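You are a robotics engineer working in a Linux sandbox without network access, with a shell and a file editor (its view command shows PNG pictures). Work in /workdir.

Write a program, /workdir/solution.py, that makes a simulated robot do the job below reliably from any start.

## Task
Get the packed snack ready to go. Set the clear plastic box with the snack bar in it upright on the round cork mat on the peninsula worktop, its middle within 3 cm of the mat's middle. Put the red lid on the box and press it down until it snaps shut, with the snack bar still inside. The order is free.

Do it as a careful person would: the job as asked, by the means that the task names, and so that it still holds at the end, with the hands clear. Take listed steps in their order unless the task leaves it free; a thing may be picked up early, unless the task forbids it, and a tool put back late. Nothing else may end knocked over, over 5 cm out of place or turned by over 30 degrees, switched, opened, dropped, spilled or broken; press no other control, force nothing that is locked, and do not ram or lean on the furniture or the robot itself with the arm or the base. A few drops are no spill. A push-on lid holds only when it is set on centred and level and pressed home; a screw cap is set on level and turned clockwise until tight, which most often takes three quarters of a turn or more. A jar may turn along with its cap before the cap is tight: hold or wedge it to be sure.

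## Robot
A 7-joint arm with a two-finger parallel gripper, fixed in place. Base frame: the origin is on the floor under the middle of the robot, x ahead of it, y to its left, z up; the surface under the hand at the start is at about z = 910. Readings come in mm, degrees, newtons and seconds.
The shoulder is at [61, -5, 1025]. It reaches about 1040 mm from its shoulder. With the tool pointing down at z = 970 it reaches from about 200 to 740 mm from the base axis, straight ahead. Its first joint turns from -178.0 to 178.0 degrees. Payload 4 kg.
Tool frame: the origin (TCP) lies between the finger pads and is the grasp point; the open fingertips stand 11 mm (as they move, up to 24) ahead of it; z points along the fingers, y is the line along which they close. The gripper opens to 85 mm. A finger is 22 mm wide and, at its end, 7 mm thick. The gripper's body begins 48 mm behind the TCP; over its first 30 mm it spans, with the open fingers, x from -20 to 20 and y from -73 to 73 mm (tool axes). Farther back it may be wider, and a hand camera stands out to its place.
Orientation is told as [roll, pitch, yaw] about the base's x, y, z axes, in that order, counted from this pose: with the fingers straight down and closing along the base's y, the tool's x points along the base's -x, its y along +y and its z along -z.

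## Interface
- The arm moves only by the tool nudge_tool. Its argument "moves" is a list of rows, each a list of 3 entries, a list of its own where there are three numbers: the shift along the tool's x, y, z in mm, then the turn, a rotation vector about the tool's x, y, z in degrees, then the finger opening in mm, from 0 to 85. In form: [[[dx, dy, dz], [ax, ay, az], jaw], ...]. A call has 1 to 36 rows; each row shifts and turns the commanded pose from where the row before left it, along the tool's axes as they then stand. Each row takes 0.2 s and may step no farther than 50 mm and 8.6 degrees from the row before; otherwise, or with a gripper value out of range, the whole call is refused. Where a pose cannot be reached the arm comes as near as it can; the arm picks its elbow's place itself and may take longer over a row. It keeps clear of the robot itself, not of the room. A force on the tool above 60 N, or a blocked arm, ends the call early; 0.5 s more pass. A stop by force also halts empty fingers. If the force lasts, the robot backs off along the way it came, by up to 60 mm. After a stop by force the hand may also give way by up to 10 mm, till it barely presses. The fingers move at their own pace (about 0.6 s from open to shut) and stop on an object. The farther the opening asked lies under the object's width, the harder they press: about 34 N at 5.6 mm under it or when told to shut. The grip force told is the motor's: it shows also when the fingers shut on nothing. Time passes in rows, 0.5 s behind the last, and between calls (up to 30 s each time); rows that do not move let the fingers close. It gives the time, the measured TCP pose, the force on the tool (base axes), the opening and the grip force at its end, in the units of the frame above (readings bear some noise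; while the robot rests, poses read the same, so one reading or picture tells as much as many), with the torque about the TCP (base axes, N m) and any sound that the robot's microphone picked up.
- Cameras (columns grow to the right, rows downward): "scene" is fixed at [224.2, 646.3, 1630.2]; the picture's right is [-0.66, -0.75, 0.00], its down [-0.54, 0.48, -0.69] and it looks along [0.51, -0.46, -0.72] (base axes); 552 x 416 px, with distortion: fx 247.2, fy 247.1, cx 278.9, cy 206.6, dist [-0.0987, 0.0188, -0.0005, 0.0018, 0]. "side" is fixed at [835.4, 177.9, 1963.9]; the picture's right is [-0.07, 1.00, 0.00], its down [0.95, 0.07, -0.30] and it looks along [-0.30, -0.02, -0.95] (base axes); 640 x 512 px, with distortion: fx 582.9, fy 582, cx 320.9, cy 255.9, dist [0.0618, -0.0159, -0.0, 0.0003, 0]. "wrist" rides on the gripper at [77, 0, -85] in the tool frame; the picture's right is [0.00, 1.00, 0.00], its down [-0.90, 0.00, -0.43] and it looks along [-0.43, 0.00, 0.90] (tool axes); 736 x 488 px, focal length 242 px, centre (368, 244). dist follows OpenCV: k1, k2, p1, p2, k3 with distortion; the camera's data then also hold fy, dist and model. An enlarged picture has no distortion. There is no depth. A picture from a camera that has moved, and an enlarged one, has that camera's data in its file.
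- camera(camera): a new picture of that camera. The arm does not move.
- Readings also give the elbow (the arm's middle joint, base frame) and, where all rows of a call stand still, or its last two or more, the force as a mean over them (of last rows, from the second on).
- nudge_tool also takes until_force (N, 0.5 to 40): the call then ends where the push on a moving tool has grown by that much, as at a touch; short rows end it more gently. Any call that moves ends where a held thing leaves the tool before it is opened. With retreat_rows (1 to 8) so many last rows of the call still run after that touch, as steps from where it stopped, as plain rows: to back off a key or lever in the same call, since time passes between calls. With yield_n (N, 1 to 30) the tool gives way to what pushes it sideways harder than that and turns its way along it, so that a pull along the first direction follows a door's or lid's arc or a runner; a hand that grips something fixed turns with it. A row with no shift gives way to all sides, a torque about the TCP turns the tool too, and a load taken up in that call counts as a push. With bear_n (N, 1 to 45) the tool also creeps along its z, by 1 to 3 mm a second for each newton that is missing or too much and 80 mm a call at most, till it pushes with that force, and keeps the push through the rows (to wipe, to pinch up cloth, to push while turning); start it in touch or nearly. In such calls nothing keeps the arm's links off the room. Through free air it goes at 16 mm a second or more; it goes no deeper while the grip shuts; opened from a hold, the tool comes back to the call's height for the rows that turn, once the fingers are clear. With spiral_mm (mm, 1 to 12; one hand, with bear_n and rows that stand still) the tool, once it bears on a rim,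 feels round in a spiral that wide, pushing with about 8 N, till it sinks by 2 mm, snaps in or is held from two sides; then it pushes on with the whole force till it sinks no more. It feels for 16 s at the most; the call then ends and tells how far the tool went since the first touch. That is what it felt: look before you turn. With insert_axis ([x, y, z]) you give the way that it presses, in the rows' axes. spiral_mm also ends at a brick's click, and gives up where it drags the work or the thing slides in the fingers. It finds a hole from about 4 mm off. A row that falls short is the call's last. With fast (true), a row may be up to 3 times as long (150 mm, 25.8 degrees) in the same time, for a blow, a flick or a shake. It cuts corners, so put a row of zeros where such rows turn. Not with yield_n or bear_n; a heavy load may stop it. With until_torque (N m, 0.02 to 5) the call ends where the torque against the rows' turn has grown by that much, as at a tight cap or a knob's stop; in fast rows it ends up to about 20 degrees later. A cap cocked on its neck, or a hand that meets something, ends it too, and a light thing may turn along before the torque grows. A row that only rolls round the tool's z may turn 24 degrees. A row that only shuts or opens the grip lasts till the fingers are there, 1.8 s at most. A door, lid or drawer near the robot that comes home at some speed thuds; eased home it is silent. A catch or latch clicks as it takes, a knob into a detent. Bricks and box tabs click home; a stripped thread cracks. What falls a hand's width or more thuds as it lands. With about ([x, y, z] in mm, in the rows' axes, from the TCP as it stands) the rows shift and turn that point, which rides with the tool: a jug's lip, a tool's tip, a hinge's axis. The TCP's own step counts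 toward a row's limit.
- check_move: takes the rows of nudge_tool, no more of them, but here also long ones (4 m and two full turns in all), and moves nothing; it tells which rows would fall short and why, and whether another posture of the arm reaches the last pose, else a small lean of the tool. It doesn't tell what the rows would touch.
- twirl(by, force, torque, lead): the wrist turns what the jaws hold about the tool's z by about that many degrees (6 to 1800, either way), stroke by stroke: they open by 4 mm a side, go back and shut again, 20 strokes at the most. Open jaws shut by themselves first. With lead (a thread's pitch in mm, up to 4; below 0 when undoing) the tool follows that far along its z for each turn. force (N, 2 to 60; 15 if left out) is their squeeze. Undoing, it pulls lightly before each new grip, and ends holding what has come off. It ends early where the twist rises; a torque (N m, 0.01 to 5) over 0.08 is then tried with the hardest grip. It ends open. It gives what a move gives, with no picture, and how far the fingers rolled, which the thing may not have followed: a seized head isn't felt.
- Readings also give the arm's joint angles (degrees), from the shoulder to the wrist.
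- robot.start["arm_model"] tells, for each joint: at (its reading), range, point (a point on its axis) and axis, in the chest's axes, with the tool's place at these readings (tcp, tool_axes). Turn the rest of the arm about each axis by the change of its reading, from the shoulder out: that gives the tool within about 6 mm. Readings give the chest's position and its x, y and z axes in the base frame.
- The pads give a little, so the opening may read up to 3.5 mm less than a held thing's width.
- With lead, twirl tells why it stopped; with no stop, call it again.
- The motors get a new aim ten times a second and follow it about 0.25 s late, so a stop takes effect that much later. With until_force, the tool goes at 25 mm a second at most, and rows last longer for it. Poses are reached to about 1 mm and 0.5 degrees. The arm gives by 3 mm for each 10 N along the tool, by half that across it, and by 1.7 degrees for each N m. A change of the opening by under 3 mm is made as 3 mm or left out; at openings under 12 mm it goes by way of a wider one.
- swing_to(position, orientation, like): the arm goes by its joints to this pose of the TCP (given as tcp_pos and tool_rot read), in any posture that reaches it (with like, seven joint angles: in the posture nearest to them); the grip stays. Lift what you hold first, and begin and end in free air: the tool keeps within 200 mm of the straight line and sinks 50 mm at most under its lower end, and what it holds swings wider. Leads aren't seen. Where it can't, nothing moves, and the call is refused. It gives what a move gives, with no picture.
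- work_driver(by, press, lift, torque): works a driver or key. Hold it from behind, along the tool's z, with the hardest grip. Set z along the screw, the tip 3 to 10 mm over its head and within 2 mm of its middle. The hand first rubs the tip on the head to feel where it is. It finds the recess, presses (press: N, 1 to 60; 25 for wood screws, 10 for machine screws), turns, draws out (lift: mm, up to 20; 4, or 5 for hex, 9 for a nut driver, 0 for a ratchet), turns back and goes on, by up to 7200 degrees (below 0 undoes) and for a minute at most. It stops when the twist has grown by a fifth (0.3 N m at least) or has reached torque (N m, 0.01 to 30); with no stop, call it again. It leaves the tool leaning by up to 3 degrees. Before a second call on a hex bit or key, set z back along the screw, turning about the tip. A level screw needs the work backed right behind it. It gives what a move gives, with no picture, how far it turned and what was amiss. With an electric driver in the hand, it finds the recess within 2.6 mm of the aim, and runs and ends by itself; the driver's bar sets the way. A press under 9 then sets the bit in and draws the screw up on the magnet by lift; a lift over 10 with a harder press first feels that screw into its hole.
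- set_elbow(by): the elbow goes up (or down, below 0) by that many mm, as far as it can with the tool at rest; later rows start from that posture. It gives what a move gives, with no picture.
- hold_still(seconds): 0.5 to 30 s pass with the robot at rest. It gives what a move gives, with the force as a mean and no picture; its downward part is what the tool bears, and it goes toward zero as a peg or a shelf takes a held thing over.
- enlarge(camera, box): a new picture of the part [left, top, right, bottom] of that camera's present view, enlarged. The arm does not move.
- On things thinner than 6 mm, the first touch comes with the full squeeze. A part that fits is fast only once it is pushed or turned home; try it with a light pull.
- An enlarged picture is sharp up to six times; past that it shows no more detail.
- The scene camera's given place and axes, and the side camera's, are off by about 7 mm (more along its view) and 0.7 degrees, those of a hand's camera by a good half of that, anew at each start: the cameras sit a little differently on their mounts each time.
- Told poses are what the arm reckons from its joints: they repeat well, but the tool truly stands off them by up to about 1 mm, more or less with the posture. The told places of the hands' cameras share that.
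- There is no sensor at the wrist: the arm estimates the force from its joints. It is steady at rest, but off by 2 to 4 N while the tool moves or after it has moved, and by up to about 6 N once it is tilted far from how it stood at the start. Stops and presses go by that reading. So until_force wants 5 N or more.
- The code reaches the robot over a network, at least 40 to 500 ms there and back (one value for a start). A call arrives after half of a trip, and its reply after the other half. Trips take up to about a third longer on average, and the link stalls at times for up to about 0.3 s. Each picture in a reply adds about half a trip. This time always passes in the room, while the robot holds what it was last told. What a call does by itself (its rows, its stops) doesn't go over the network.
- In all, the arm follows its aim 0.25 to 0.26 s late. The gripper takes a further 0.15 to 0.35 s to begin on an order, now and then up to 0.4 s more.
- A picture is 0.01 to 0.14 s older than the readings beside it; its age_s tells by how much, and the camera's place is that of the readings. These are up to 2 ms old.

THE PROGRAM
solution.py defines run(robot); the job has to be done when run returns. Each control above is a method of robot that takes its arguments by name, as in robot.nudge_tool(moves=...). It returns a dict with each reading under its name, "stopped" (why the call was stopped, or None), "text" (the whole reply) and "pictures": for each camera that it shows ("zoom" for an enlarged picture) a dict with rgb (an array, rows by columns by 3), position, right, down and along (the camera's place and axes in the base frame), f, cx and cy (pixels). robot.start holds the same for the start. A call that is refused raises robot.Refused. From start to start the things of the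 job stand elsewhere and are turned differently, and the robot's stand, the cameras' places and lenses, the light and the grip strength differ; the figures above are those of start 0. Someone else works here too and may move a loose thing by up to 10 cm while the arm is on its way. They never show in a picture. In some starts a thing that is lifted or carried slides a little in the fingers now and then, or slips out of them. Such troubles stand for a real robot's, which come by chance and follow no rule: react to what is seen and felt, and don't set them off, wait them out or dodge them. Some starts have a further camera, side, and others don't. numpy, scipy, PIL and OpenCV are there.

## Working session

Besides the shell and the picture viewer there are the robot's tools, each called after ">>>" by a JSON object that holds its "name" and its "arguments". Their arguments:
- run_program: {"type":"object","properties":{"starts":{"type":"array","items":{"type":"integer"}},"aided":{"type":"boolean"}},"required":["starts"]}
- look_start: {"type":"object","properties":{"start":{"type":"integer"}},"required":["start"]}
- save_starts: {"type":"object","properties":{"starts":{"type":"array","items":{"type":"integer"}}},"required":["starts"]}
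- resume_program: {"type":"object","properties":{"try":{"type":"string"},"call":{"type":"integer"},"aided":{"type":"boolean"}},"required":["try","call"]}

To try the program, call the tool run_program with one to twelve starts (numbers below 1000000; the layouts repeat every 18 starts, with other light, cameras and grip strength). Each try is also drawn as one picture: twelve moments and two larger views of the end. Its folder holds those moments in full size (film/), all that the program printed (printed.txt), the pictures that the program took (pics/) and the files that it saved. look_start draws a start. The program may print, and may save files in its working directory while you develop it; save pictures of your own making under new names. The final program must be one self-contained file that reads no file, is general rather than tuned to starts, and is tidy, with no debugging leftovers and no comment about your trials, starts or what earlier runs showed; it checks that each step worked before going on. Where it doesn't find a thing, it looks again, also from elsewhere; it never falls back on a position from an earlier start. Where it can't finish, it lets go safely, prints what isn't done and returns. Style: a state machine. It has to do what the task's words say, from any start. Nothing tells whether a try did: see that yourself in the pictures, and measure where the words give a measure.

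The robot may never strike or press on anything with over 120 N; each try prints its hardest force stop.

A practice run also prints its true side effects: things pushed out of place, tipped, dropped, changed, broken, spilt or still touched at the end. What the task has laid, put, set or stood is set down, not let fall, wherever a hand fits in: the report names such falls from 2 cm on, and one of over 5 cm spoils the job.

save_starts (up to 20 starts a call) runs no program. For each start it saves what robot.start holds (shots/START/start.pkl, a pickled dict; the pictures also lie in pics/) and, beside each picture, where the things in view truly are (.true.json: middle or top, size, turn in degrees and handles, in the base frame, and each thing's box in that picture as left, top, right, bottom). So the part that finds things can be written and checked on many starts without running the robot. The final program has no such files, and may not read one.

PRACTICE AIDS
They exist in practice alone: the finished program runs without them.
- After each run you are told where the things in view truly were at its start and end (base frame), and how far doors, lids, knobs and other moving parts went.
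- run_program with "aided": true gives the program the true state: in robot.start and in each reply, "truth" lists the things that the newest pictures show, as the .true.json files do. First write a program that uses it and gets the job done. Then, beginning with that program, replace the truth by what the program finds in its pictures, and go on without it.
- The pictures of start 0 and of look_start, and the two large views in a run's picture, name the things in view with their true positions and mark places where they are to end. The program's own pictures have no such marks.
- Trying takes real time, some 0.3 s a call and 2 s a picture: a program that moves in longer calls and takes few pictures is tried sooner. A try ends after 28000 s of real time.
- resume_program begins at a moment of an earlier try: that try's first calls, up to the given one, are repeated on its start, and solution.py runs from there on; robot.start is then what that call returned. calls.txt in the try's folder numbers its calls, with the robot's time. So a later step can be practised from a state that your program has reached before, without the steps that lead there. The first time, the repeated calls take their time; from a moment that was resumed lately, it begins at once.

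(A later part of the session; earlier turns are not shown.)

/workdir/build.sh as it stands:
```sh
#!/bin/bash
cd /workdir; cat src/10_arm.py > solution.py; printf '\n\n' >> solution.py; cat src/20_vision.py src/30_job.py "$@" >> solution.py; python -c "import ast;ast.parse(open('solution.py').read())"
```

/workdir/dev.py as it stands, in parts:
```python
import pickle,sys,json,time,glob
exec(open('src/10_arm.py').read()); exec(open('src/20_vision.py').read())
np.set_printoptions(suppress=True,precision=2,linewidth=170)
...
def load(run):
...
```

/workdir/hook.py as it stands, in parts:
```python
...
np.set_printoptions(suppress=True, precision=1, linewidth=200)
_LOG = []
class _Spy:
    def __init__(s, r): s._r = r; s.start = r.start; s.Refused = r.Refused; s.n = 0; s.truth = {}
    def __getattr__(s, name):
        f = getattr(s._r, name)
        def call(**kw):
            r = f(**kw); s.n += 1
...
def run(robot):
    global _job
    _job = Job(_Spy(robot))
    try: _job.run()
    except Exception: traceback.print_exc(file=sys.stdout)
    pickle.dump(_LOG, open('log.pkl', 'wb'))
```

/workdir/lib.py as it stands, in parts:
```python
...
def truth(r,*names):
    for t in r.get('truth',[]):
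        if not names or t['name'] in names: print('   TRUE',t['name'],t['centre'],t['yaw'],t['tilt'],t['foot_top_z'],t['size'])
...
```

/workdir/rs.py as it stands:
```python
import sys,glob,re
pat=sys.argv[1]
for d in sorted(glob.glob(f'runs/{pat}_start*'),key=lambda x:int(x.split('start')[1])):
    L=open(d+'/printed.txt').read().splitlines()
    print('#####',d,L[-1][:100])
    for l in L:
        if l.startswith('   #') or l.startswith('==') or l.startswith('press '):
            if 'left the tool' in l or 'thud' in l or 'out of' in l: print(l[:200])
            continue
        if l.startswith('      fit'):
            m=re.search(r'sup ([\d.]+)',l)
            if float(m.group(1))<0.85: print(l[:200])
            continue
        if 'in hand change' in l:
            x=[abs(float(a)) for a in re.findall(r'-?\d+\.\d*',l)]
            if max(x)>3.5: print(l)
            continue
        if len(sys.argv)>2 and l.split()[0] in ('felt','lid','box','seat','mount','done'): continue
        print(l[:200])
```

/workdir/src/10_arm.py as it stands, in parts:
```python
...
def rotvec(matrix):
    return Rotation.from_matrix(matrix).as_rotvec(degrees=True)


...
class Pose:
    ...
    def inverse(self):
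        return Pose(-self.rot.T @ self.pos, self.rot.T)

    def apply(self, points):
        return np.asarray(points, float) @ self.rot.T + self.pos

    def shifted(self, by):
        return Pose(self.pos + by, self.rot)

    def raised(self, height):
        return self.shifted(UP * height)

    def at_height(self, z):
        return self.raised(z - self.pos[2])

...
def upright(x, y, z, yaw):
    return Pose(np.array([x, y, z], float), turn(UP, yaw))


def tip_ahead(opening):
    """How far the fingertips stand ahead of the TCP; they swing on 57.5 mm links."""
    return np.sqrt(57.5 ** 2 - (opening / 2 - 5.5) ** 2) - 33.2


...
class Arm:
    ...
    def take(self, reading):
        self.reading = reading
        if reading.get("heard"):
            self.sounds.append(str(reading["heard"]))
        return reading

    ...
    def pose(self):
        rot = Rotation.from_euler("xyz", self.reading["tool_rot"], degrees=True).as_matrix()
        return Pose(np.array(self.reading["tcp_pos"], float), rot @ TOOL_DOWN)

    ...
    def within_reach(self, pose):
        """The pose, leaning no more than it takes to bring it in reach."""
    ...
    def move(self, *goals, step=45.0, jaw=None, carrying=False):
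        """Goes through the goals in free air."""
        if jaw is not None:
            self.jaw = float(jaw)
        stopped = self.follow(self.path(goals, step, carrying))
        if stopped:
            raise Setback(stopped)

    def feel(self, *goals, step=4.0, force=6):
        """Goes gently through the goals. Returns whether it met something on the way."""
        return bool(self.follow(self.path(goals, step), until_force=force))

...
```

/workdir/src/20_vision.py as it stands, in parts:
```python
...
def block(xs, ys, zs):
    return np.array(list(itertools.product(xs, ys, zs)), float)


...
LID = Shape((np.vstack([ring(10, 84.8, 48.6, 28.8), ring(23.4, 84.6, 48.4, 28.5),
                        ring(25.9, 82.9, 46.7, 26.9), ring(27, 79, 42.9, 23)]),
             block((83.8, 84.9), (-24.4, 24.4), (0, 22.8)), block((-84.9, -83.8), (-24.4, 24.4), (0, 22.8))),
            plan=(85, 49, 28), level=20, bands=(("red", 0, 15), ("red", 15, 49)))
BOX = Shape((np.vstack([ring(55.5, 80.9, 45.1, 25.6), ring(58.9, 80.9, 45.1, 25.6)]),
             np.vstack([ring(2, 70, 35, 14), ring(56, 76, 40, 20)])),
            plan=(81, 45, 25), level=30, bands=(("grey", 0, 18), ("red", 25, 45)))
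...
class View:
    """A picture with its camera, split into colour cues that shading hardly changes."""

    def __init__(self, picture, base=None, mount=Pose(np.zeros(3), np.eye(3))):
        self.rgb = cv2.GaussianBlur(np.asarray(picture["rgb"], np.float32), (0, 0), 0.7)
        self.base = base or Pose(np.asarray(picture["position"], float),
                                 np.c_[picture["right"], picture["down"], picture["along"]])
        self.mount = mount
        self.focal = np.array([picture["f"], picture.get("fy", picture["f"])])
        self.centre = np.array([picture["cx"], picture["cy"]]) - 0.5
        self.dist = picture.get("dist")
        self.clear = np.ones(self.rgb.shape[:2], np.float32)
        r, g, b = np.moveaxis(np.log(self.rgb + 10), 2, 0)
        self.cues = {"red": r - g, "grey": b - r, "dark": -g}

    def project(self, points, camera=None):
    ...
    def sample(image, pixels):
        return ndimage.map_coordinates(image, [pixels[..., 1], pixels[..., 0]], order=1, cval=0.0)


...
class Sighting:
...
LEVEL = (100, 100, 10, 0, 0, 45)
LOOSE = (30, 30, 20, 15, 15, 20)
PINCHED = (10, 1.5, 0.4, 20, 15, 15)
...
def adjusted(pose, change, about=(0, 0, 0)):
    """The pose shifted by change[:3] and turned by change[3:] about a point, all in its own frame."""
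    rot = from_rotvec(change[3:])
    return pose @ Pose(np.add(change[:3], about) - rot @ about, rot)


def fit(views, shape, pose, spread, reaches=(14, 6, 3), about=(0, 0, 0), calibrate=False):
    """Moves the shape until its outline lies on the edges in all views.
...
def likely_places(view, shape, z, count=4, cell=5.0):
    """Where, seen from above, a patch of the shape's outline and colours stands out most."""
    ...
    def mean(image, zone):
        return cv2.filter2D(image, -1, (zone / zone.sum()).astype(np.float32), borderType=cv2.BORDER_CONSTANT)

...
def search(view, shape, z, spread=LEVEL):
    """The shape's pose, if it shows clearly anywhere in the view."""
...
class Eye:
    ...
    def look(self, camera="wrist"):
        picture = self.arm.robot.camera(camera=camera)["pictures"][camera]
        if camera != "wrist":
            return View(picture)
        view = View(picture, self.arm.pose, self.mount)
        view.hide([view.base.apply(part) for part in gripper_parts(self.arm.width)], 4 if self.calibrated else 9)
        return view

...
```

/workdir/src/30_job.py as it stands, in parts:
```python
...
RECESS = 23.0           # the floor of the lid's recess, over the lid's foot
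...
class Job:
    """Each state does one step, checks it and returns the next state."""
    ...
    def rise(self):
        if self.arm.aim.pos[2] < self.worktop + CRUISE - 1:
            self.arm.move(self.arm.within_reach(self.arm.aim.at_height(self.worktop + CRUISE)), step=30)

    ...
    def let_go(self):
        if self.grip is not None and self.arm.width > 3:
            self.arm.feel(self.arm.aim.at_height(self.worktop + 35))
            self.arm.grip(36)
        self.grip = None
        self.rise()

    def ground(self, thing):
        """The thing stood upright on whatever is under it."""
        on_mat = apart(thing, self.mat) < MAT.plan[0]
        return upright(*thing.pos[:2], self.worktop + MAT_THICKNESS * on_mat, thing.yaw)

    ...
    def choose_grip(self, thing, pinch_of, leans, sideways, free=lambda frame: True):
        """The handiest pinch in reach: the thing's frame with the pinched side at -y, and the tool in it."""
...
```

```bash
cd /workdir && for s in 10 12; do echo "#### $s"; sed -n '/== pick_lid/,$p' runs/015_start$s/printed.txt | grep -v -e 'fit mat' -e 'fit box' -e mount -e 'camera \[' | awk '/== survey/{skip=1} /== pick_lid/{skip=0} !skip' | sed -e 's/q\[[^]]*\]//' -e 's/| food box[^|]*//' -e 's/| snack[^|]*//' -e 's/| round[^|]*//' -e 's/the force on the tool changed by as much/F/' | cut -c1-190 | head -48; done
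```

```text
#### 10
== pick_lid
   #25 nudge t49.4 [415.3, -121.6, 1024.4]  w43.6 Fz0.1   
      fit lid[1] pick_lid sup 0.80 vis 0.80 -> [ 461.8 -122.7  924.9] yaw -86.8 tilt 4.3
   #27 nudge t51.1 [413.0, -124.5, 966.0]  w43.6 Fz-1.5   
   #28 nudge t53.9 [413.3, -124.3, 946.1]  w43.6 Fz1.0 stopped in row 11: F   
lid felt 909.0461277598804 seen 906.4252156917106
   #29 nudge t54.8 [410.9, -124.5, 953.3]  w43.6 Fz0.1   
   #30 nudge t56.8 [411.0, -125.0, 953.5]  w12.8 Fz0.4    | lid [460.0, -120.0, 930.0] y93.0 t3 z[919.0, 941.0] 
   #31 nudge t58.2 [411.3, -123.9, 980.1]  w0.0 Fz0.1 stopped in row 3: the held thing left the tool; the commande   | lid [461.0, -120.0, 931.0] y93.0 t2 z[920.0, 943.0] 
pick_lid: stopped in row 3: the held thing left the tool; the commanded pose is now the measured one
   #32 nudge t60.3 [410.9, -124.5, 1044.8]  w0.0 Fz-0.6   
== pick_lid
   #42 nudge t82.0 [412.1, -126.6, 1024.4]  w43.6 Fz0.0   
      fit lid[1] pick_lid sup 0.79 vis 0.81 -> [ 464.2 -120.8  928. ] yaw -83.0 tilt 6.5
   #44 nudge t83.5 [414.6, -125.3, 966.1]  w43.6 Fz-1.3   
   #45 nudge t86.2 [414.1, -125.3, 947.2]  w43.6 Fz1.2 stopped in row 10: F    | lid [460.0, -120.0, 932.0] y94.0 t8 z[917.0, 947.0]
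lid felt 910.0980437418737 seen 909.5936000128919
   #46 nudge t87.2 [414.0, -125.0, 954.7]  w43.6 Fz0.1   
   #47 nudge t88.5 [414.0, -125.0, 954.4]  w12.4 Fz0.0    | lid [464.0, -119.0, 932.0] y97.0 t7 z[917.0, 947.0]
   #48 nudge t89.6 [413.7, -124.6, 980.6]  w12.4 Fz-0.5    | lid [464.0, -119.0, 958.0] y97.0 t7 z[944.0, 973.0]
== bring_lid
      fit lid[1] see_held sup 0.81 vis 0.64 -> [ 466.8 -119.1  957.3] yaw -81.1 tilt 4.0
      in hand change [0.1 4.3 2.8] [3.5 2.1 2.1]
   #50 nudge t91.3 [375.5, -8.5, 981.3]  w0.0 Fz0.0 stopped in row 4: the held thing left the tool; the commande   | lid [444.0, -68.0, 931.0] y100.0 t2 z[920.0, 943.0]
bring_lid: stopped in row 4: the held thing left the tool; the commanded pose is now the measured one
   #51 nudge t93.4 [375.4, -9.7, 1044.9]  w0.0 Fz-1.0   
== pick_lid
   #61 nudge t119.6 [392.6, -79.0, 1024.2]  w44.4 Fz0.2   
      fit lid[1] pick_lid sup 0.99 vis 0.88 -> [443.8 -68.2 930.4] yaw -79.6 tilt 3.0
   #63 nudge t121.1 [394.2, -75.4, 966.7]  w44.4 Fz1.1   
   #64 nudge t123.8 [395.0, -75.7, 949.1]  w44.4 Fz2.7 stopped in row 10: F   
lid felt 912.3144781762915 seen 911.909821889383
   #65 nudge t124.7 [394.3, -77.2, 957.2]  w44.4 Fz-1.0   
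   #66 nudge t126.3 [393.9, -76.6, 956.6]  w12.8 Fz-0.8    | lid [443.0, -68.0, 933.0] y100.0 t4 z[919.0, 947.0]
   #67 nudge t127.7 [394.6, -76.4, 982.6]  w0.0 Fz-0.4 stopped in row 2: the held thing left the tool; the commande   | lid [439.0, -67.0, 931.0] y102.0 t2 z[920.0, 943.0]
pick_lid: stopped in row 2: the held thing left the tool; the commanded pose is now the measured one
   #68 nudge t128.9 [393.9, -76.1, 1045.0]  w0.0 Fz0.4   
== pick_lid
   #78 nudge t149.9 [389.8, -81.2, 1024.6]  w43.9 Fz2.2   
      fit lid[1] pick_lid sup 0.98 vis 0.82 -> [439.1 -67.1 931. ] yaw -78.1 tilt 2.6
   #80 nudge t151.4 [390.1, -77.1, 966.3]  w43.9 Fz1.7   
   #81 nudge t154.1 [390.5, -76.6, 949.5]  w43.9 Fz2.0 stopped in row 10: F    | lid [439.0, -67.0, 931.0] y101.0 t2 z[920.0, 943.0]
lid felt 912.4579138884394 seen 912.5489495763534
   #82 nudge t155.0 [390.3, -77.1, 956.7]  w43.9 Fz-0.1   
   #83 nudge t156.5 [390.6, -77.0, 956.5]  w13.2 Fz0.3    | lid [439.0, -67.0, 932.0] y102.0 t3 z[920.0, 945.0]
   #84 nudge t157.9 [390.4, -77.6, 983.0]  w0.0 Fz1.2 stopped in row 3: the held thing left the tool; the commande   | lid [435.0, -67.0, 931.0] y102.0 t2 z[920.0, 943.0]
pick_lid: stopped in row 3: the held thing left the tool; the commanded pose is now the measured one
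   #85 nudge t159.2 [390.1, -77.6, 1044.9]  w0.0 Fz-0.7   
#### 12
== pick_lid
   #25 nudge t50.2 [405.3, -126.5, 1024.6]  w44.5 Fz1.2   
      fit lid[1] pick_lid sup 0.74 vis 0.90 -> [ 463.  -130.4  925.2] yaw -85.5 tilt 5.4
   #27 nudge t51.8 [412.0, -133.3, 966.8]  w44.5 Fz1.2   
   #28 nudge t54.8 [413.3, -133.0, 946.4]  w44.5 Fz1.6 stopped in row 11: F    | lid [461.0, -128.0, 928.0] y90.0 t0 z[920.0, 937.0]
lid felt 909.5853672239781 seen 906.7375892160716
   #29 nudge t55.7 [411.4, -132.5, 954.1]  w44.5 Fz-1.0   
   #30 nudge t57.1 [411.4, -132.6, 953.7]  w12.8 Fz-0.9    | lid [461.0, -124.0, 932.0] y95.0 t6 z[918.0, 946.0]
   #31 nudge t58.7 [411.2, -132.5, 979.9]  w0.0 Fz-0.6 stopped in row 3: the held thing left the tool; the commande   | lid [454.0, -120.0, 928.0] y96.0 t0 z[920.0, 937.0]
pick_lid: stopped in row 3: the held thing left the tool; the commanded pose is now the measured one
   #32 nudge t60.0 [411.3, -132.7, 1045.5]  w0.0 Fz-0.3   
== pick_lid
   #42 nudge t81.5 [403.7, -128.8, 1024.0]  w44.5 Fz1.6   
      fit lid[1] pick_lid sup 0.87 vis 0.90 -> [ 458.  -121.8  926.4] yaw -83.0 tilt 6.0
   #44 nudge t83.1 [405.7, -127.8, 966.3]  w44.5 Fz0.9   
   #45 nudge t86.0 [406.3, -127.8, 946.4]  w44.5 Fz1.7 stopped in row 11: F    | lid [455.0, -120.0, 928.0] y96.0 t0 z[920.0, 937.0]
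lid felt 909.5174748071319 seen 907.9999285469389
   #46 nudge t87.0 [405.8, -127.9, 954.1]  w44.5 Fz-1.3   
   #47 nudge t88.3 [405.8, -127.9, 953.8]  w12.8 Fz-1.1    | lid [455.0, -119.0, 931.0] y97.0 t4 z[919.0, 942.0]
   #48 nudge t89.6 [406.2, -127.6, 979.8]  w0.0 Fz-1.2 stopped in row 2: the held thing left the tool; the commande   | lid [454.0, -120.0, 928.0] y97.0 t0 z[920.0, 937.0]
pick_lid: stopped in row 2: the held thing left the tool; the commanded pose is now the measured one
   #49 nudge t91.1 [406.2, -127.1, 1045.1]  w0.0 Fz0.6   
== pick_lid
   #59 nudge t116.2 [402.5, -129.3, 1024.8]  w44.0 Fz1.1   
      fit lid[1] pick_lid sup 0.87 vis 0.90 -> [ 458.5 -120.4  926.8] yaw -82.0 tilt 5.7
   #61 nudge t117.7 [406.2, -127.3, 966.1]  w44.0 Fz1.1   
   #62 nudge t120.7 [406.9, -127.6, 946.6]  w44.0 Fz1.9 stopped in row 11: F   
lid felt 909.5201104914449 seen 908.4111939964101
   #63 nudge t121.6 [407.2, -127.0, 953.3]  w44.0 Fz-0.8   
   #64 nudge t123.1 [407.5, -126.9, 953.7]  w13.2 Fz-0.6    | lid [456.0, -119.0, 929.0] y98.0 t1 z[920.0, 938.0]
   #65 nudge t124.5 [407.2, -126.9, 980.3]  w13.2 Fz-1.5    | lid [456.0, -119.0, 955.0] y98.0 t1 z[946.0, 964.0]
== bring_lid
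      fit lid[1] see_held sup 0.70 vis 0.69 -> [ 460.4 -120.6  953.3] yaw -78.8 tilt 2.7
bring_lid: the thing is not in the fingers as it should be
   #67 nudge t127.4 [407.6, -126.8, 953.2]  w13.2 Fz1.0 stopped in row 9: F a   | lid [457.0, -119.0, 930.0] y98.0 t3 z[919.0, 940.0]
   #68 nudge t128.7 [407.6, -126.9, 953.2]  w35.5 Fz1.0    | lid [457.0, -119.0, 928.0] y98.0 t0 z[920.0, 937.0]
   #69 nudge t130.2 [406.4, -126.7, 1046.0]  w35.5 Fz-1.0   
== pick_lid
   #79 nudge t151.7 [406.8, -128.6, 1024.2]  w43.5 Fz-0.3   
      fit lid[1] pick_lid sup 0.87 vis 0.90 -> [ 461.8 -119.3  926.6] yaw -81.2 tilt 6.0
   #81 nudge t153.2 [410.8, -127.8, 965.5]  w43.5 Fz1.9   
   #82 nudge t156.1 [410.6, -127.8, 946.6]  w44.0 Fz1.2 stopped in row 11: F    | lid [458.0, -119.0, 928.0] y98.0 t0 z[920.0, 937.0]
lid felt 909.5875858980751 seen 908.2008247095453
   #83 nudge t157.1 [409.4, -126.5, 954.2]  w43.5 Fz-1.4   
   #84 nudge t158.6 [409.4, -126.5, 954.0]  w13.2 Fz-1.5    | lid [459.0, -118.0, 930.0] y99.0 t2 z[919.0, 940.0]
   #85 nudge t160.1 [409.8, -126.0, 979.5]  w0.0 Fz0.0 stopped in row 2: the held thing left the tool; the commande   | lid [454.0, -122.0, 928.0] y96.0 t0 z[920.0, 937.0]
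pick_lid: stopped in row 2: the held thing left the tool; the commanded pose is now the measured one
   #86 nudge t160.9 [409.3, -126.0, 997.3]  w0.0 Fz-0.2 stopped in row 1: the held thing left the tool; the commande  
```

```bash
cd /workdir && python - <<'E'
import re
s=open('src/20_vision.py').read()
s=s.replace('''        r, g, b = np.moveaxis(np.log(self.rgb + 10), 2, 0)
        self.cues = {"red": r - g, "grey": b - r, "dark": -g}
''','''        r, g, b = np.moveaxis(self.rgb, 2, 0)
        self.cues = {"red": (r - 2 * g + b) / (np.ptp(self.rgb, axis=2) + 20),
                     "grey": np.log((b + 10) / (r + 10)), "dark": -np.log(g + 10)}
''').replace('colour cues that shading hardly changes','colour cues that shading and highlights hardly change')
open('src/20_vision.py','w').write(s)
h=open('hook.py').read()
h=h.replace("_LOG = []\n","""_LOG = []
import builtins
_F = open('log.txt', 'w')
def print(*a, **k):
    k.pop('file', None); builtins.print(*a, file=_F, flush=True, **k)
""").replace("traceback.print_exc(file=sys.stdout)","print(traceback.format_exc()); builtins.print('CRASH')")
open('hook.py','w').write(h)
r=open('rs.py').read().replace('printed.txt','log.txt'); open('rs.py','w').write(r)
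E
cat > t10.py <<'E'
exec(open('dev.py').read())
import re,os
def old(v):
    r,g,b=np.moveaxis(np.log(v.rgb+10),2,0); v.cues['red']=r-g
for run in sorted(os.listdir('runs')):
    if run[:3] not in('015',): continue
    V=load(run); txt=open(f'runs/{run}/printed.txt').read()
    out=run
    for blk in txt.split('== ')[1:]:
        st=blk.split('\n')[0]
        ns=[int(x) for x in re.findall(r'#(\d+) camera',blk)]
        if st=='survey':
            v=V[ns[0]]
            for sh,key in ((LID,'lid'),(BOX,'box')):
                t=[t for k,t in v.truth.items() if key in k][0]
                P=likely_places(v,sh,910); 
                out+=' %s:%s'%(key,[int(np.linalg.norm(p.pos[:2]-t['centre'][:2])) for p in P])
                p=search(v,sh,910); out+='->%s'%(None if p is None else round(np.linalg.norm(p.pos[:2]-t['centre'][:2]),1))
        if st=='measure_box':
            v=V[ns[1]]; t=[t for k,t in v.truth.items() if 'box' in k][0]
            box=upright(*t['centre'][:2],916,t['yaw'])
            floor = box.apply(block(np.arange(-64, 65, 4), np.arange(-30, 31, 3), (18,)))
            red=v.sample(v.cues['red'],v.project(floor))-np.median(v.cues['red'])
            out+=' bar %.2f'%np.mean(red>0.25)
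            s=fit([v],BOX,box,LEVEL); out+=' sup %.2f'%s.support
            break
    print(out)
E
python t10.py
cat > x2.py <<'E'

def _exp(self):
    import random
    rnd = random.Random(int(self.lid.pos[0]))
    home = None
    for trial in range(42):
        lean = rnd.choice((10, 18, 26)); dy = rnd.choice((-2, 0, 2)); dz = rnd.choice((-1.5, -0.5, 0.5)); dyaw = rnd.choice((0, 2.5)); twice = rnd.choice((0, 1))
        try:
            lid, grip = self.choose_grip(self.ground(self.lid), lid_pinch, (lean,), (0,))
            self.arm.move(self.arm.within_reach((lid @ grip).raised(70)), jaw=44)
            s = fit([self.eye.look()], LID, lid, LOOSE, (25, 10, 4, 3))
            lid = self.ground(s.pose); home = home or lid
            lid = adjusted(lid, (0, dy, 0, 0, 0, dyaw), about=(0, -42, 0))
            tool = lid @ grip
            self.arm.move(tool.raised(12), step=30)
            self.arm.feel(tool.raised(-22), step=2.5, force=5)
            tips = self.arm.pose.apply(block((-11, 11), (-self.arm.width / 2, self.arm.width / 2), (tip_ahead(self.arm.width),)))
            felt = tips[np.argsort(lid.inverse().apply(tips)[:, 1])[2:]][:, 2].min() - RECESS
            tool = lid.at_height(felt + dz) @ grip
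            self.arm.move(tool); self.arm.grip(0)
            if twice: self.arm.grip(22); self.arm.grip(0)
            self.grip = self.first_grip = grip
            out = 'T lean %d dy %d dz %.1f yaw %.1f twice %d felt %.1f w %.1f' % (lean, dy, dz, dyaw, twice, felt, self.arm.width)
            def inhand():
                s = fit([self.eye.look()], LID, self.arm.pose @ grip.inverse(), PINCHED, (45, 20, 8, 3), about=grip.apply((0, 0, 22)))
                d = grip @ self.arm.pose.inverse() @ s.pose
                return ' | %.2f %s w%.1f' % (s.support, rotvec(d.rot), self.arm.width)
            out += inhand()
            try:
                self.arm.move(tool.raised(15), step=13)
                self.arm.move(tool.raised(15).shifted(np.array([0, -45, 0])), tool.raised(15).shifted(np.array([0, 20, 0])), (home @ grip).raised(15))
                self.arm.take(self.arm.robot.hold_still(seconds=8))
                out += inhand()
                self.arm.feel((home @ grip).raised(0))
                self.lid = home
            except Setback as e:
                out += ' LOST'
                self.lid = s.pose
            print(out)
            self.arm.grip(44)
            if 'LOST' in out:
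                self.arm.move(self.arm.aim.raised(100)); self.lid = search(self.eye.look(), LID, 910)
        except Setback as e:
            print('T setback', e); self.arm.grip(44); self.arm.move(self.arm.aim.raised(100)); self.lid = search(self.eye.look(), LID, 910)
    return None
_pl = Job.pick_lid
def pick_lid(self):
    self.rise(); return _exp(self)
Job.pick_lid = pick_lid
E
./build.sh hook.py x2.py
```

```text
015_start0 lid:[2, 602, 597]->2.0 box:[8, 1096, 1166, 485]->3.6 bar 0.48 sup 1.00Traceback (most recent call last):
  File "/workdir/t10.py", line 15, in <module>
    t=[t for k,t in v.truth.items() if key in k][0]
      ~~~~~~~~~~~~~~~~~~~~~~~~~~~~~~~~~~~~~~~~~~^^^
IndexError: list index out of range
```

>>> {"name": "run_program", "arguments": {"starts": [1,3,7,8], "aided": true}}

```text
start 1: the program ran to its end; ended at 1076 s after 618 calls; force stops 0; side effects: none; picture: runs/016_start1/film.png
truly, at the start (base frame, mm): food box middle [510.0, 396.0, 940.0], turned 90.0 degrees; round place mat middle [673.0, 46.0, 913.0], turned 26.0 degrees; snack bar middle [510.0, 396.0, 924.0], turned 90.0 degrees
truly, at the end (base frame, mm): food box middle [673.0, 48.0, 946.0], turned 96.0 degrees; round place mat middle [673.0, 46.0, 913.0], turned 26.0 degrees; lid middle [509.0, -224.0, 928.0], turned 90.0 degrees; snack bar middle [672.0, 48.0, 930.0], turned 94.0 degrees

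start 3: the program ran to its end; ended at 1038 s after 616 calls; force stops 0; side effects: none; picture: runs/016_start3/film.png
truly, at the start (base frame, mm): food box middle [560.0, 465.0, 940.0], turned 90.0 degrees; round place mat middle [618.0, 133.0, 913.0], turned -174.0 degrees; lid middle [560.0, -155.0, 928.0], turned 90.0 degrees
truly, at the end (base frame, mm): food box middle [621.0, 133.0, 946.0], turned 103.0 degrees; round place mat middle [618.0, 133.0, 913.0], turned -174.0 degrees; lid middle [560.0, -155.0, 928.0], turned 91.0 degrees; snack bar middle [620.0, 132.0, 930.0], turned 103.0 degrees

start 7: the program ran to its end; ended at 1096 s after 604 calls; force stops 0; side effects: none; picture: runs/016_start7/film.png
truly, at the start (base frame, mm): food box middle [460.0, 369.0, 940.0], turned 90.0 degrees; round place mat middle [610.0, 30.0, 913.0], turned -168.0 degrees; lid middle [460.0, -251.0, 928.0], turned 90.0 degrees
truly, at the end (base frame, mm): food box middle [608.0, 33.0, 946.0], turned 94.0 degrees; round place mat middle [610.0, 30.0, 913.0], turned -168.0 degrees; lid middle [460.0, -250.0, 928.0], turned 90.0 degrees; snack bar middle [608.0, 32.0, 930.0], turned 94.0 degrees

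start 8: the program ran to its end; ended at 1014 s after 615 calls; force stops 0; side effects: none; picture: runs/016_start8/film.png
truly, at the start (base frame, mm): food box middle [577.0, 260.0, 940.0], turned 90.0 degrees; round place mat middle [661.0, -80.0, 913.0], turned -119.0 degrees; snack bar middle [577.0, 260.0, 924.0], turned 90.0 degrees
truly, at the end (base frame, mm): food box middle [654.0, -79.0, 946.0], turned 82.0 degrees; round place mat middle [661.0, -80.0, 913.0], turned -119.0 degrees; lid middle [578.0, -361.0, 928.0], turned 91.0 degrees; snack bar middle [662.0, -79.0, 930.0], turned 83.0 degrees
```

```bash
cd /workdir && cat > an.py <<'E'
import re,glob,sys,numpy as np,collections
R=[]
for f in glob.glob(f'runs/{sys.argv[1]}_*/log.txt'):
    for l in open(f):
        if l.startswith('T setback'): print(l.strip())
        m=re.match(r'T lean (\d+) dy (\S+) dz (\S+) yaw (\S+) twice (\d) felt (\S+) w (\S+)(.*)',l)
        if m:
            g=[float(x) for x in m.groups()[:7]]; rest=m.group(8)
            v=[np.array(x.split(),float) for x in re.findall(r'\[([^\]]*)\]',rest)]
            lost='LOST' in rest or 'w0.0' in rest
            R.append(g+[lost,v[0][0],v[1][0] if len(v)>1 else np.nan, v[0][1], v[0][2]])
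            if lost: print(l.strip())
R=np.array(R,float); print(len(R))
for i,n in enumerate('lean dy dz yaw twice'.split()):
    for val in sorted(set(R[:,i])):
        S=R[R[:,i]==val]; print(n,val,'n',len(S),'lost',int(S[:,7].sum()),'tilt0 %.1f±%.1f'%(S[:,8].mean(),S[:,8].std()),'drift %.1f±%.1f'%(np.nanmean(S[:,9]-S[:,8]),np.nanstd(S[:,9]-S[:,8])),'w %.1f'%S[:,6].mean())
for lean in sorted(set(R[:,0])):
  for yaw in sorted(set(R[:,3])):
    for tw in (0,1):
        S=R[(R[:,0]==lean)&(R[:,3]==yaw)&(R[:,4]==tw)]; print(lean,yaw,tw,len(S),int(S[:,7].sum()),np.round(S[:,8],0))
E
python an.py 016 | cut -c1-150
```

```text
T lean 26 dy 0 dz -1.5 yaw 0.0 twice 1 felt 908.8 w 14.1 | 0.98 [5.6 0.4 0.3] w14.1 LOST
T lean 18 dy 2 dz 0.5 yaw 2.5 twice 1 felt 908.9 w 12.7 | 0.98 [2.5 0.6 0.1] w12.7 LOST
T lean 10 dy 2 dz -0.5 yaw 0.0 twice 0 felt 909.0 w 12.3 | 0.94 [3.  0.5 0.3] w12.3 LOST
T lean 10 dy 2 dz -1.5 yaw 0.0 twice 0 felt 909.3 w 12.3 | 0.90 [ 4.4  0.8 -0. ] w12.3 LOST
T lean 26 dy 0 dz -1.5 yaw 0.0 twice 1 felt 908.7 w 13.7 | 0.98 [7.1 0.4 0.2] w13.7 LOST
T lean 26 dy -2 dz -0.5 yaw 0.0 twice 1 felt 908.6 w 12.7 | 0.98 [8.4 0.5 0. ] w12.7 LOST
T lean 18 dy 0 dz -0.5 yaw 2.5 twice 1 felt 908.9 w 12.7 | 0.99 [4.4 0.4 0.3] w12.7 LOST
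T lean 10 dy -2 dz -0.5 yaw 0.0 twice 1 felt 908.9 w 12.3 | 0.91 [3.8 0.6 0.3] w12.3 LOST
T lean 10 dy 2 dz 0.5 yaw 2.5 twice 1 felt 909.1 w 12.3 | 0.98 [1.4 0.4 0.4] w12.3 LOST
T lean 26 dy 0 dz 0.5 yaw 2.5 twice 0 felt 908.6 w 13.1 | 0.97 [8.4 0.1 0.2] w13.1 LOST
T lean 26 dy 0 dz 0.5 yaw 0.0 twice 0 felt 908.7 w 13.1 | 0.98 [ 3.7  0.4 -0. ] w13.1 LOST
168
lean 10.0 n 51 lost 4 tilt0 3.5±2.7 drift 0.3±0.7 w 12.2
lean 18.0 n 53 lost 2 tilt0 3.8±1.8 drift 0.5±0.8 w 12.9
lean 26.0 n 64 lost 5 tilt0 7.6±2.2 drift 0.4±0.6 w 13.2
dy -2.0 n 51 lost 2 tilt0 5.6±3.2 drift 0.4±0.8 w 12.6
dy 0.0 n 52 lost 5 tilt0 5.3±2.5 drift 0.3±0.3 w 13.0
dy 2.0 n 65 lost 4 tilt0 4.6±3.1 drift 0.5±0.8 w 12.8
dz -1.5 n 52 lost 3 tilt0 6.8±2.6 drift 0.4±0.7 w 12.8
dz -0.5 n 52 lost 4 tilt0 5.7±2.3 drift 0.4±0.6 w 12.9
dz 0.5 n 64 lost 4 tilt0 3.3±2.7 drift 0.4±0.7 w 12.7
yaw 0.0 n 89 lost 7 tilt0 4.9±2.9 drift 0.5±0.8 w 12.8
yaw 2.5 n 79 lost 4 tilt0 5.3±3.1 drift 0.3±0.6 w 12.8
twice 0.0 n 79 lost 4 tilt0 5.5±3.1 drift 0.4±0.7 w 12.7
twice 1.0 n 89 lost 7 tilt0 4.8±2.8 drift 0.4±0.7 w 12.9
10.0 0.0 0 16 2 [ 6. -0.  3.  4.  9.  5.  1.  0. 10.  3.  4.  6.  2.  1.  1.  4.]
10.0 0.0 1 14 1 [ 4. 10.  1.  1.  2.  4.  1.  6.  2.  7.  1.  2.  4.  2.]
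10.0 2.5 0 8 0 [ 4.  4.  7.  6.  7.  2. 10.  3.]
10.0 2.5 1 13 1 [0. 5. 1. 2. 1. 2. 1. 1. 2. 3. 1. 6. 1.]
18.0 0.0 0 12 0 [2. 1. 2. 2. 5. 5. 4. 9. 3. 6. 3. 2.]
18.0 0.0 1 11 0 [4. 3. 1. 0. 4. 6. 1. 8. 3. 4. 4.]
18.0 2.5 0 18 0 [4. 4. 3. 4. 6. 5. 3. 5. 6. 5. 6. 3. 5. 4. 3. 6. 2. 4.]
18.0 2.5 1 12 2 [5. 2. 2. 3. 4. 5. 2. 8. 2. 4. 2. 1.]
26.0 0.0 0 15 1 [ 9.  7.  8.  8.  4. 10.  4.  6. 10.  7.  8.  9.  6.  3. 10.]
26.0 0.0 1 21 3 [6. 4. 8. 5. 5. 6. 9. 8. 6. 4. 7. 8. 6. 8. 8. 9. 9. 8. 6. 9. 8.]
26.0 2.5 0 10 1 [ 9. 11. 12.  8. 14. 10. 11. 11. 11.  9.]
26.0 2.5 1 18 0 [6. 6. 7. 6. 9. 9. 6. 4. 3. 8. 8. 9. 7. 8. 8. 8. 8. 6.]
```

```bash
cd /workdir && for s in 1 3 7 8; do echo "## $s"; grep '^T lean' runs/016_start$s/log.txt | grep -n LOST | cut -c1-60; grep -B3 -A0 'LOST' runs/016_start$s/log.txt | grep stopped | sed -e 's/q\[[^]]*\]//' | cut -c1-200; done
```

```text
## 1
## 3
## 7
## 8
2:T lean 26 dy 0 dz -1.5 yaw 0.0 twice 1 felt 908.8 w 14.1 |
8:T lean 18 dy 2 dz 0.5 yaw 2.5 twice 1 felt 908.9 w 12.7 | 
15:T lean 10 dy 2 dz -0.5 yaw 0.0 twice 0 felt 909.0 w 12.3 
20:T lean 10 dy 2 dz -1.5 yaw 0.0 twice 0 felt 909.3 w 12.3 
21:T lean 26 dy 0 dz -1.5 yaw 0.0 twice 1 felt 908.7 w 13.7 
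22:T lean 26 dy -2 dz -0.5 yaw 0.0 twice 1 felt 908.6 w 12.7
27:T lean 18 dy 0 dz -0.5 yaw 2.5 twice 1 felt 908.9 w 12.7 
28:T lean 10 dy -2 dz -0.5 yaw 0.0 twice 1 felt 908.9 w 12.3
33:T lean 10 dy 2 dz 0.5 yaw 2.5 twice 1 felt 909.1 w 12.3 |
37:T lean 26 dy 0 dz 0.5 yaw 2.5 twice 0 felt 908.6 w 13.1 |
38:T lean 26 dy 0 dz 0.5 yaw 0.0 twice 0 felt 908.7 w 13.1 |
   #58 nudge t107.9 [523.5, -361.4, 964.5]  w0.0 Fz-1.3 stopped in row 2: the held thing left the tool; the commande   | lid [578.0, -360.0, 928.0] y91.0 t0 z[920.0, 937.0]
   #145 nudge t252.4 [530.0, -366.6, 969.2]  w0.0 Fz0.1 stopped in row 1: the held thing left the tool; the commande   | lid [575.0, -357.0, 928.0] y95.0 t0 z[920.0, 937.0]
   #241 nudge t415.1 [529.8, -360.4, 970.9]  w0.0 Fz-0.3 stopped in row 5: the held thing left the tool; the commande   | lid [593.0, -353.0, 928.0] y90.0 t0 z[920.0, 937.0]
   #311 nudge t527.8 [530.5, -350.8, 970.2]  w0.0 Fz0.3 stopped in row 4: the held thing left the tool; the commande   | lid [578.0, -393.0, 928.0] y92.0 t0 z[920.0, 937.0]
   #325 nudge t546.4 [524.8, -361.1, 966.3]  w0.0 Fz0.1 stopped in row 4: the held thing left the tool; the commande   | lid [562.0, -439.0, 928.0] y92.0 t0 z[920.0, 937.0]
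   #338 nudge t563.7 [507.3, -441.5, 965.4]  w0.0 Fz-1.1 stopped in row 2: the held thing left the tool; the commande   | lid [557.0, -441.0, 928.0] y92.0 t0 z[920.0, 937.0]
   #406 nudge t675.0 [527.5, -358.3, 969.5]  w0.0 Fz-1.7 stopped in row 5: the held thing left the tool; the commande   | lid [575.0, -386.0, 928.0] y92.0 t0 z[920.0, 937.0]
   #420 nudge t692.6 [528.1, -362.3, 971.5]  w0.0 Fz-0.1 stopped in row 5: the held thing left the tool; the commande   | lid [567.0, -425.0, 928.0] y93.0 t0 z[920.0, 937.0]
   #490 nudge t806.0 [533.1, -345.8, 971.0]  w0.0 Fz-1.8 stopped in row 5: the held thing left the tool; the commande   | lid [581.0, -397.0, 928.0] y94.0 t0 z[920.0, 937.0]
   #545 nudge t898.5 [523.6, -351.2, 966.9]  w0.0 Fz-2.0 stopped in row 4: the held thing left the tool; the commande   | lid [564.0, -399.0, 928.0] y94.0 t0 z[920.0, 937.0]
   #556 nudge t912.9 [510.7, -401.7, 966.5]  w0.0 Fz-2.5 stopped in row 2: the held thing left the tool; the commande   | lid [559.0, -400.0, 928.0] y96.0 t0 z[920.0, 937.0]
```

>>> {"name": "run_program", "arguments": {"starts": [10,12,0,5], "aided": true}}

```text
start 10: the program ran to its end; ended at 1029 s after 608 calls; force stops 0; side effects: none; picture: runs/017_start10/film.png
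truly, at the start (base frame, mm): food box middle [460.0, 499.0, 940.0], turned 90.0 degrees; round place mat middle [504.0, 142.0, 913.0], turned 111.0 degrees; snack bar middle [460.0, 499.0, 924.0], turned 90.0 degrees; lid middle [460.0, -122.0, 928.0], turned 90.0 degrees
truly, at the end (base frame, mm): food box middle [507.0, 147.0, 946.0], turned 108.0 degrees; round place mat middle [503.0, 148.0, 913.0], turned 110.0 degrees; lid middle [459.0, -122.0, 928.0], turned 90.0 degrees; snack bar middle [507.0, 145.0, 930.0], turned 107.0 degrees

start 12: the program ran to its end; ended at 1040 s after 618 calls; force stops 0; side effects: none; picture: runs/017_start12/film.png
truly, at the start (base frame, mm): food box middle [460.0, 492.0, 940.0], turned 90.0 degrees; round place mat middle [530.0, 138.0, 913.0], turned -114.0 degrees; lid middle [460.0, -128.0, 928.0], turned 90.0 degrees
truly, at the end (base frame, mm): food box middle [529.0, 146.0, 946.0], turned 108.0 degrees; round place mat middle [530.0, 138.0, 913.0], turned -114.0 degrees; lid middle [455.0, -159.0, 928.0], turned 93.0 degrees; snack bar middle [530.0, 145.0, 930.0], turned 107.0 degrees

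start 0: the program ran to its end; ended at 922 s after 602 calls; force stops 0; side effects: none; picture: runs/017_start0/film.png
truly, at the start (base frame, mm): food box middle [560.0, 473.0, 940.0], turned 90.0 degrees; round place mat middle [594.0, 120.0, 913.0], turned 141.0 degrees; lid middle [560.0, -147.0, 928.0], turned 90.0 degrees
truly, at the end (base frame, mm): food box middle [590.0, 120.0, 946.0], turned 103.0 degrees; round place mat middle [594.0, 120.0, 913.0], turned 141.0 degrees; lid middle [562.0, -148.0, 928.0], turned 90.0 degrees; snack bar middle [590.0, 120.0, 930.0], turned 104.0 degrees

start 5: the program ran to its end; ended at 1004 s after 605 calls; force stops 0; side effects: none; picture: runs/017_start5/film.png
truly, at the start (base frame, mm): food box middle [560.0, 318.0, 940.0], turned 90.0 degrees; round place mat middle [750.0, -82.0, 913.0], turned 100.0 degrees; lid middle [560.0, -302.0, 928.0], turned 90.0 degrees
truly, at the end (base frame, mm): food box middle [753.0, -78.0, 946.0], turned 84.0 degrees; round place mat middle [750.0, -82.0, 913.0], turned 100.0 degrees; lid middle [560.0, -301.0, 928.0], turned 91.0 degrees; snack bar middle [752.0, -80.0, 930.0], turned 85.0 degrees
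```

```bash
cd /workdir && for s in 10 12 0 5; do echo "## $s"; grep '^T ' runs/017_start$s/log.txt | awk '{printf "%s", /LOST/?"X":(/setback/?"s":".")}'; echo; grep '^T lean' runs/017_start$s/log.txt | grep  LOST | cut -c3-100 | head -14; tail -3 runs/017_start$s/log.txt | cut -c1-100; done; python an.py 017 | grep -v '^T' | head -14
```

```text
## 10
X.X..X.....X.............X.XX.........XX..
lean 10 dy 0 dz 0.5 yaw 0.0 twice 0 felt 909.4 w 12.4 | 0.98 [0.5 0.1 0.2] w12.4 LOST
lean 10 dy 2 dz 0.5 yaw 2.5 twice 1 felt 909.3 w 12.4 | 0.98 [0.2 0.2 0.4] w12.4 LOST
lean 26 dy -2 dz -0.5 yaw 2.5 twice 0 felt 909.0 w 12.4 | 0.97 [12.   0.8  0.5] w12.4 LOST
lean 26 dy 2 dz 0.5 yaw 2.5 twice 0 felt 909.0 w 13.7 | 0.99 [ 4.  -0.1  0.3] w13.7 LOST
lean 26 dy -2 dz -0.5 yaw 0.0 twice 0 felt 909.1 w 13.2 | 0.99 [ 5.7 -0.3  0.1] w13.2 LOST
lean 10 dy 0 dz -1.5 yaw 2.5 twice 0 felt 909.4 w 12.0 | 0.95 [ 5.2 -0.   0.6] w12.0 LOST
lean 18 dy 0 dz 0.5 yaw 2.5 twice 1 felt 909.2 w 12.4 | 0.98 [ 3.1 -0.3  0.1] w12.4 LOST
lean 26 dy 2 dz -1.5 yaw 2.5 twice 1 felt 909.1 w 13.7 | 0.99 [ 6.2 -0.   0.2] w13.7 LOST
lean 18 dy 0 dz -1.5 yaw 0.0 twice 0 felt 909.1 w 12.8 | 0.99 [ 4.1 -0.4  0. ] w12.8 LOST
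T lean 10 dy 2 dz -0.5 yaw 2.5 twice 0 felt 909.6 w 12.4 | 0.97 [ 0.3 -0.2  0.5] w12.4 | 0.99 [ 0.4 
   #608 nudge t1028.8 [412.2, -121.4, 956.2] q[  0   9  26 117 -11  47 -58] w44.4 Fz0.2    | lid [45
not done
## 12
....X.....X...X.X..XX.....XXX...X..X..X..X
lean 18 dy 0 dz -1.5 yaw 2.5 twice 0 felt 909.4 w 13.2 | 0.98 [ 3.2 -0.1  0.4] w13.2 LOST
lean 26 dy 0 dz 0.5 yaw 0.0 twice 0 felt 909.3 w 13.5 | 0.95 [2.2 0.  0.4] w13.5 LOST
lean 10 dy -2 dz 0.5 yaw 0.0 twice 0 felt 909.8 w 12.0 | 0.95 [1.9 0.2 0.3] w12.0 LOST
lean 10 dy 2 dz 0.5 yaw 2.5 twice 1 felt 909.6 w 12.5 | 0.95 [ 0.8 -0.1  0.5] w12.5 LOST
lean 10 dy 0 dz 0.5 yaw 2.5 twice 1 felt 909.8 w 12.5 | 0.97 [-0.   0.2  0.5] w12.5 LOST
lean 26 dy -2 dz 0.5 yaw 2.5 twice 0 felt 909.3 w 13.2 | 0.95 [ 5.7 -0.3 -0. ] w13.2 LOST
lean 26 dy 2 dz -1.5 yaw 2.5 twice 0 felt 909.5 w 12.8 | 0.98 [ 8.3 -0.6 -0. ] w12.8 LOST
lean 26 dy 0 dz 0.5 yaw 2.5 twice 1 felt 909.1 w 13.2 | 0.94 [ 4.8 -0.6 -0.2] w13.2 LOST
lean 18 dy 0 dz -1.5 yaw 0.0 twice 0 felt 909.5 w 12.5 | 0.99 [ 6.  -0.   0.2] w12.5 LOST
lean 18 dy -2 dz 0.5 yaw 0.0 twice 1 felt 909.4 w 12.8 | 0.97 [ 0.9 -0.2  0. ] w12.8 LOST
lean 10 dy 0 dz -0.5 yaw 2.5 twice 1 felt 909.9 w 12.5 | 0.99 [ 1.5 -0.1  0.4] w12.5 LOST
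lean 18 dy 2 dz -1.5 yaw 0.0 twice 1 felt 909.3 w 12.8 | 0.99 [ 5.7 -0.3  0. ] w12.8 LOST
lean 10 dy 0 dz -0.5 yaw 2.5 twice 1 felt 909.6 w 12.5 | 0.99 [ 1.3 -0.3  0.3] w12.5 LOST
   #618 camera ['taken'] 
      fit lid[1] search sup 1.00 vis 1.00 -> [ 454.3 -160.2  928.9] yaw 93.2 tilt 0.0
not done
## 0
...X.................XX...X..XX.......X...
lean 26 dy 2 dz -0.5 yaw 2.5 twice 0 felt 909.6 w 13.1 | 0.99 [ 8.1  0.  -0.2] w13.1 LOST
lean 26 dy -2 dz 0.5 yaw 2.5 twice 0 felt 909.3 w 12.8 | 0.95 [9.  1.2 0.1] w12.8 LOST
lean 18 dy 0 dz 0.5 yaw 0.0 twice 1 felt 909.7 w 12.8 | 0.99 [-0.  -0.1 -0.3] w12.8 LOST
lean 26 dy -2 dz -0.5 yaw 2.5 twice 1 felt 909.4 w 12.8 | 0.96 [ 7.4  0.  -0.3] w12.8 LOST
lean 18 dy -2 dz -0.5 yaw 2.5 twice 1 felt 909.5 w 13.1 | 0.99 [ 2.   0.3 -0.1] w13.1 LOST
lean 10 dy 2 dz -0.5 yaw 0.0 twice 0 felt 909.7 w 12.4 | 0.92 [ 1.9 -0.2 -0.2] w12.4 LOST
lean 26 dy -2 dz 0.5 yaw 0.0 twice 1 felt 909.4 w 12.8 | 0.96 [ 5.1 -0.2 -0.4] w12.8 LOST
T lean 10 dy 2 dz 0.5 yaw 2.5 twice 0 felt 910.0 w 12.4 | 0.94 [ 1.3 -0.2 -0. ] w12.4 | 0.91 [ 5.4 -
   #602 nudge t922.5 [513.9, -147.0, 955.6] q[  2  23  31 100 -20  53 -53] w43.9 Fz-1.7    | lid [56
not done
## 5
......X...XX....X.X.............X......X..
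lean 26 dy 0 dz -0.5 yaw 2.5 twice 1 felt 908.4 w 13.2 | 0.99 [8.4 0.4 0.1] w13.2 LOST
lean 18 dy 0 dz -0.5 yaw 2.5 twice 1 felt 908.5 w 13.2 | 0.97 [3.1 0.3 0.3] w13.2 LOST
lean 26 dy 2 dz 0.5 yaw 0.0 twice 0 felt 908.6 w 13.2 | 0.98 [7.1 0.1 0.1] w13.2 LOST
lean 10 dy 2 dz -1.5 yaw 0.0 twice 0 felt 908.8 w 12.3 | 0.94 [ 1.5  0.  -0.1] w12.3 LOST
lean 10 dy -2 dz 0.5 yaw 2.5 twice 1 felt 908.6 w 12.3 | 0.96 [1.5 0.2 0.2] w12.3 LOST
lean 26 dy 2 dz 0.5 yaw 2.5 twice 0 felt 908.2 w 13.5 | 0.98 [5.3 0.8 0.5] w13.5 LOST
lean 26 dy 2 dz -0.5 yaw 0.0 twice 1 felt 908.4 w 14.1 | 0.95 [4.9 0.2 0.2] w14.1 LOST
T lean 18 dy 2 dz 0.5 yaw 2.5 twice 1 felt 908.6 w 13.2 | 0.97 [2.4 0.6 0.4] w13.2 | 0.99 [2.8 0.6 0
   #605 nudge t1004.4 [509.8, -301.3, 954.2] q[-28  27  19  93 -27  51 -31] w43.5 Fz0.5    | lid [56
not done
168
lean 10.0 n 63 lost 13 tilt0 2.7±2.7 drift 0.4±2.1 w 12.1
lean 18.0 n 52 lost 11 tilt0 3.1±1.8 drift 0.1±2.5 w 12.9
lean 26.0 n 53 lost 16 tilt0 6.9±2.5 drift 0.8±1.5 w 13.2
dy -2.0 n 53 lost 10 tilt0 5.0±3.2 drift 0.2±0.9 w 12.6
dy 0.0 n 62 lost 16 tilt0 4.1±2.8 drift 0.0±2.2 w 12.8
dy 2.0 n 53 lost 14 tilt0 3.4±2.9 drift 1.0±2.6 w 12.6
dz -1.5 n 51 lost 9 tilt0 6.1±2.9 drift 0.3±1.5 w 12.4
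dz -0.5 n 55 lost 13 tilt0 3.7±2.8 drift 0.3±2.4 w 12.8
dz 0.5 n 62 lost 18 tilt0 2.9±2.4 drift 0.6±2.1 w 12.8
yaw 0.0 n 77 lost 16 tilt0 3.8±2.7 drift 0.4±2.2 w 12.8
yaw 2.5 n 91 lost 24 tilt0 4.4±3.3 drift 0.5±2.0 w 12.6
twice 0.0 n 84 lost 19 tilt0 5.0±3.3 drift 0.5±1.9 w 12.7
twice 1.0 n 84 lost 21 tilt0 3.3±2.5 drift 0.3±2.2 w 12.7
```

```bash
cd /workdir && python - <<'E'
s=open('src/30_job.py').read()
s=s.replace('''            self.arm.feel(self.arm.aim.at_height(self.worktop + 35))
            self.arm.grip(36)
''','''            self.arm.feel(self.arm.aim.at_height(self.worktop + 35))
        self.arm.grip(max(self.arm.jaw, 36))
''')
open('src/30_job.py','w').write(s)
h=open('hook.py').read()
h=h.replace("    pickle.dump(","    builtins.print('done' if _job.done else 'NOT DONE')\n    pickle.dump(")
open('hook.py','w').write(h)
E
./build.sh hook.py
```

```text
(no output)
```

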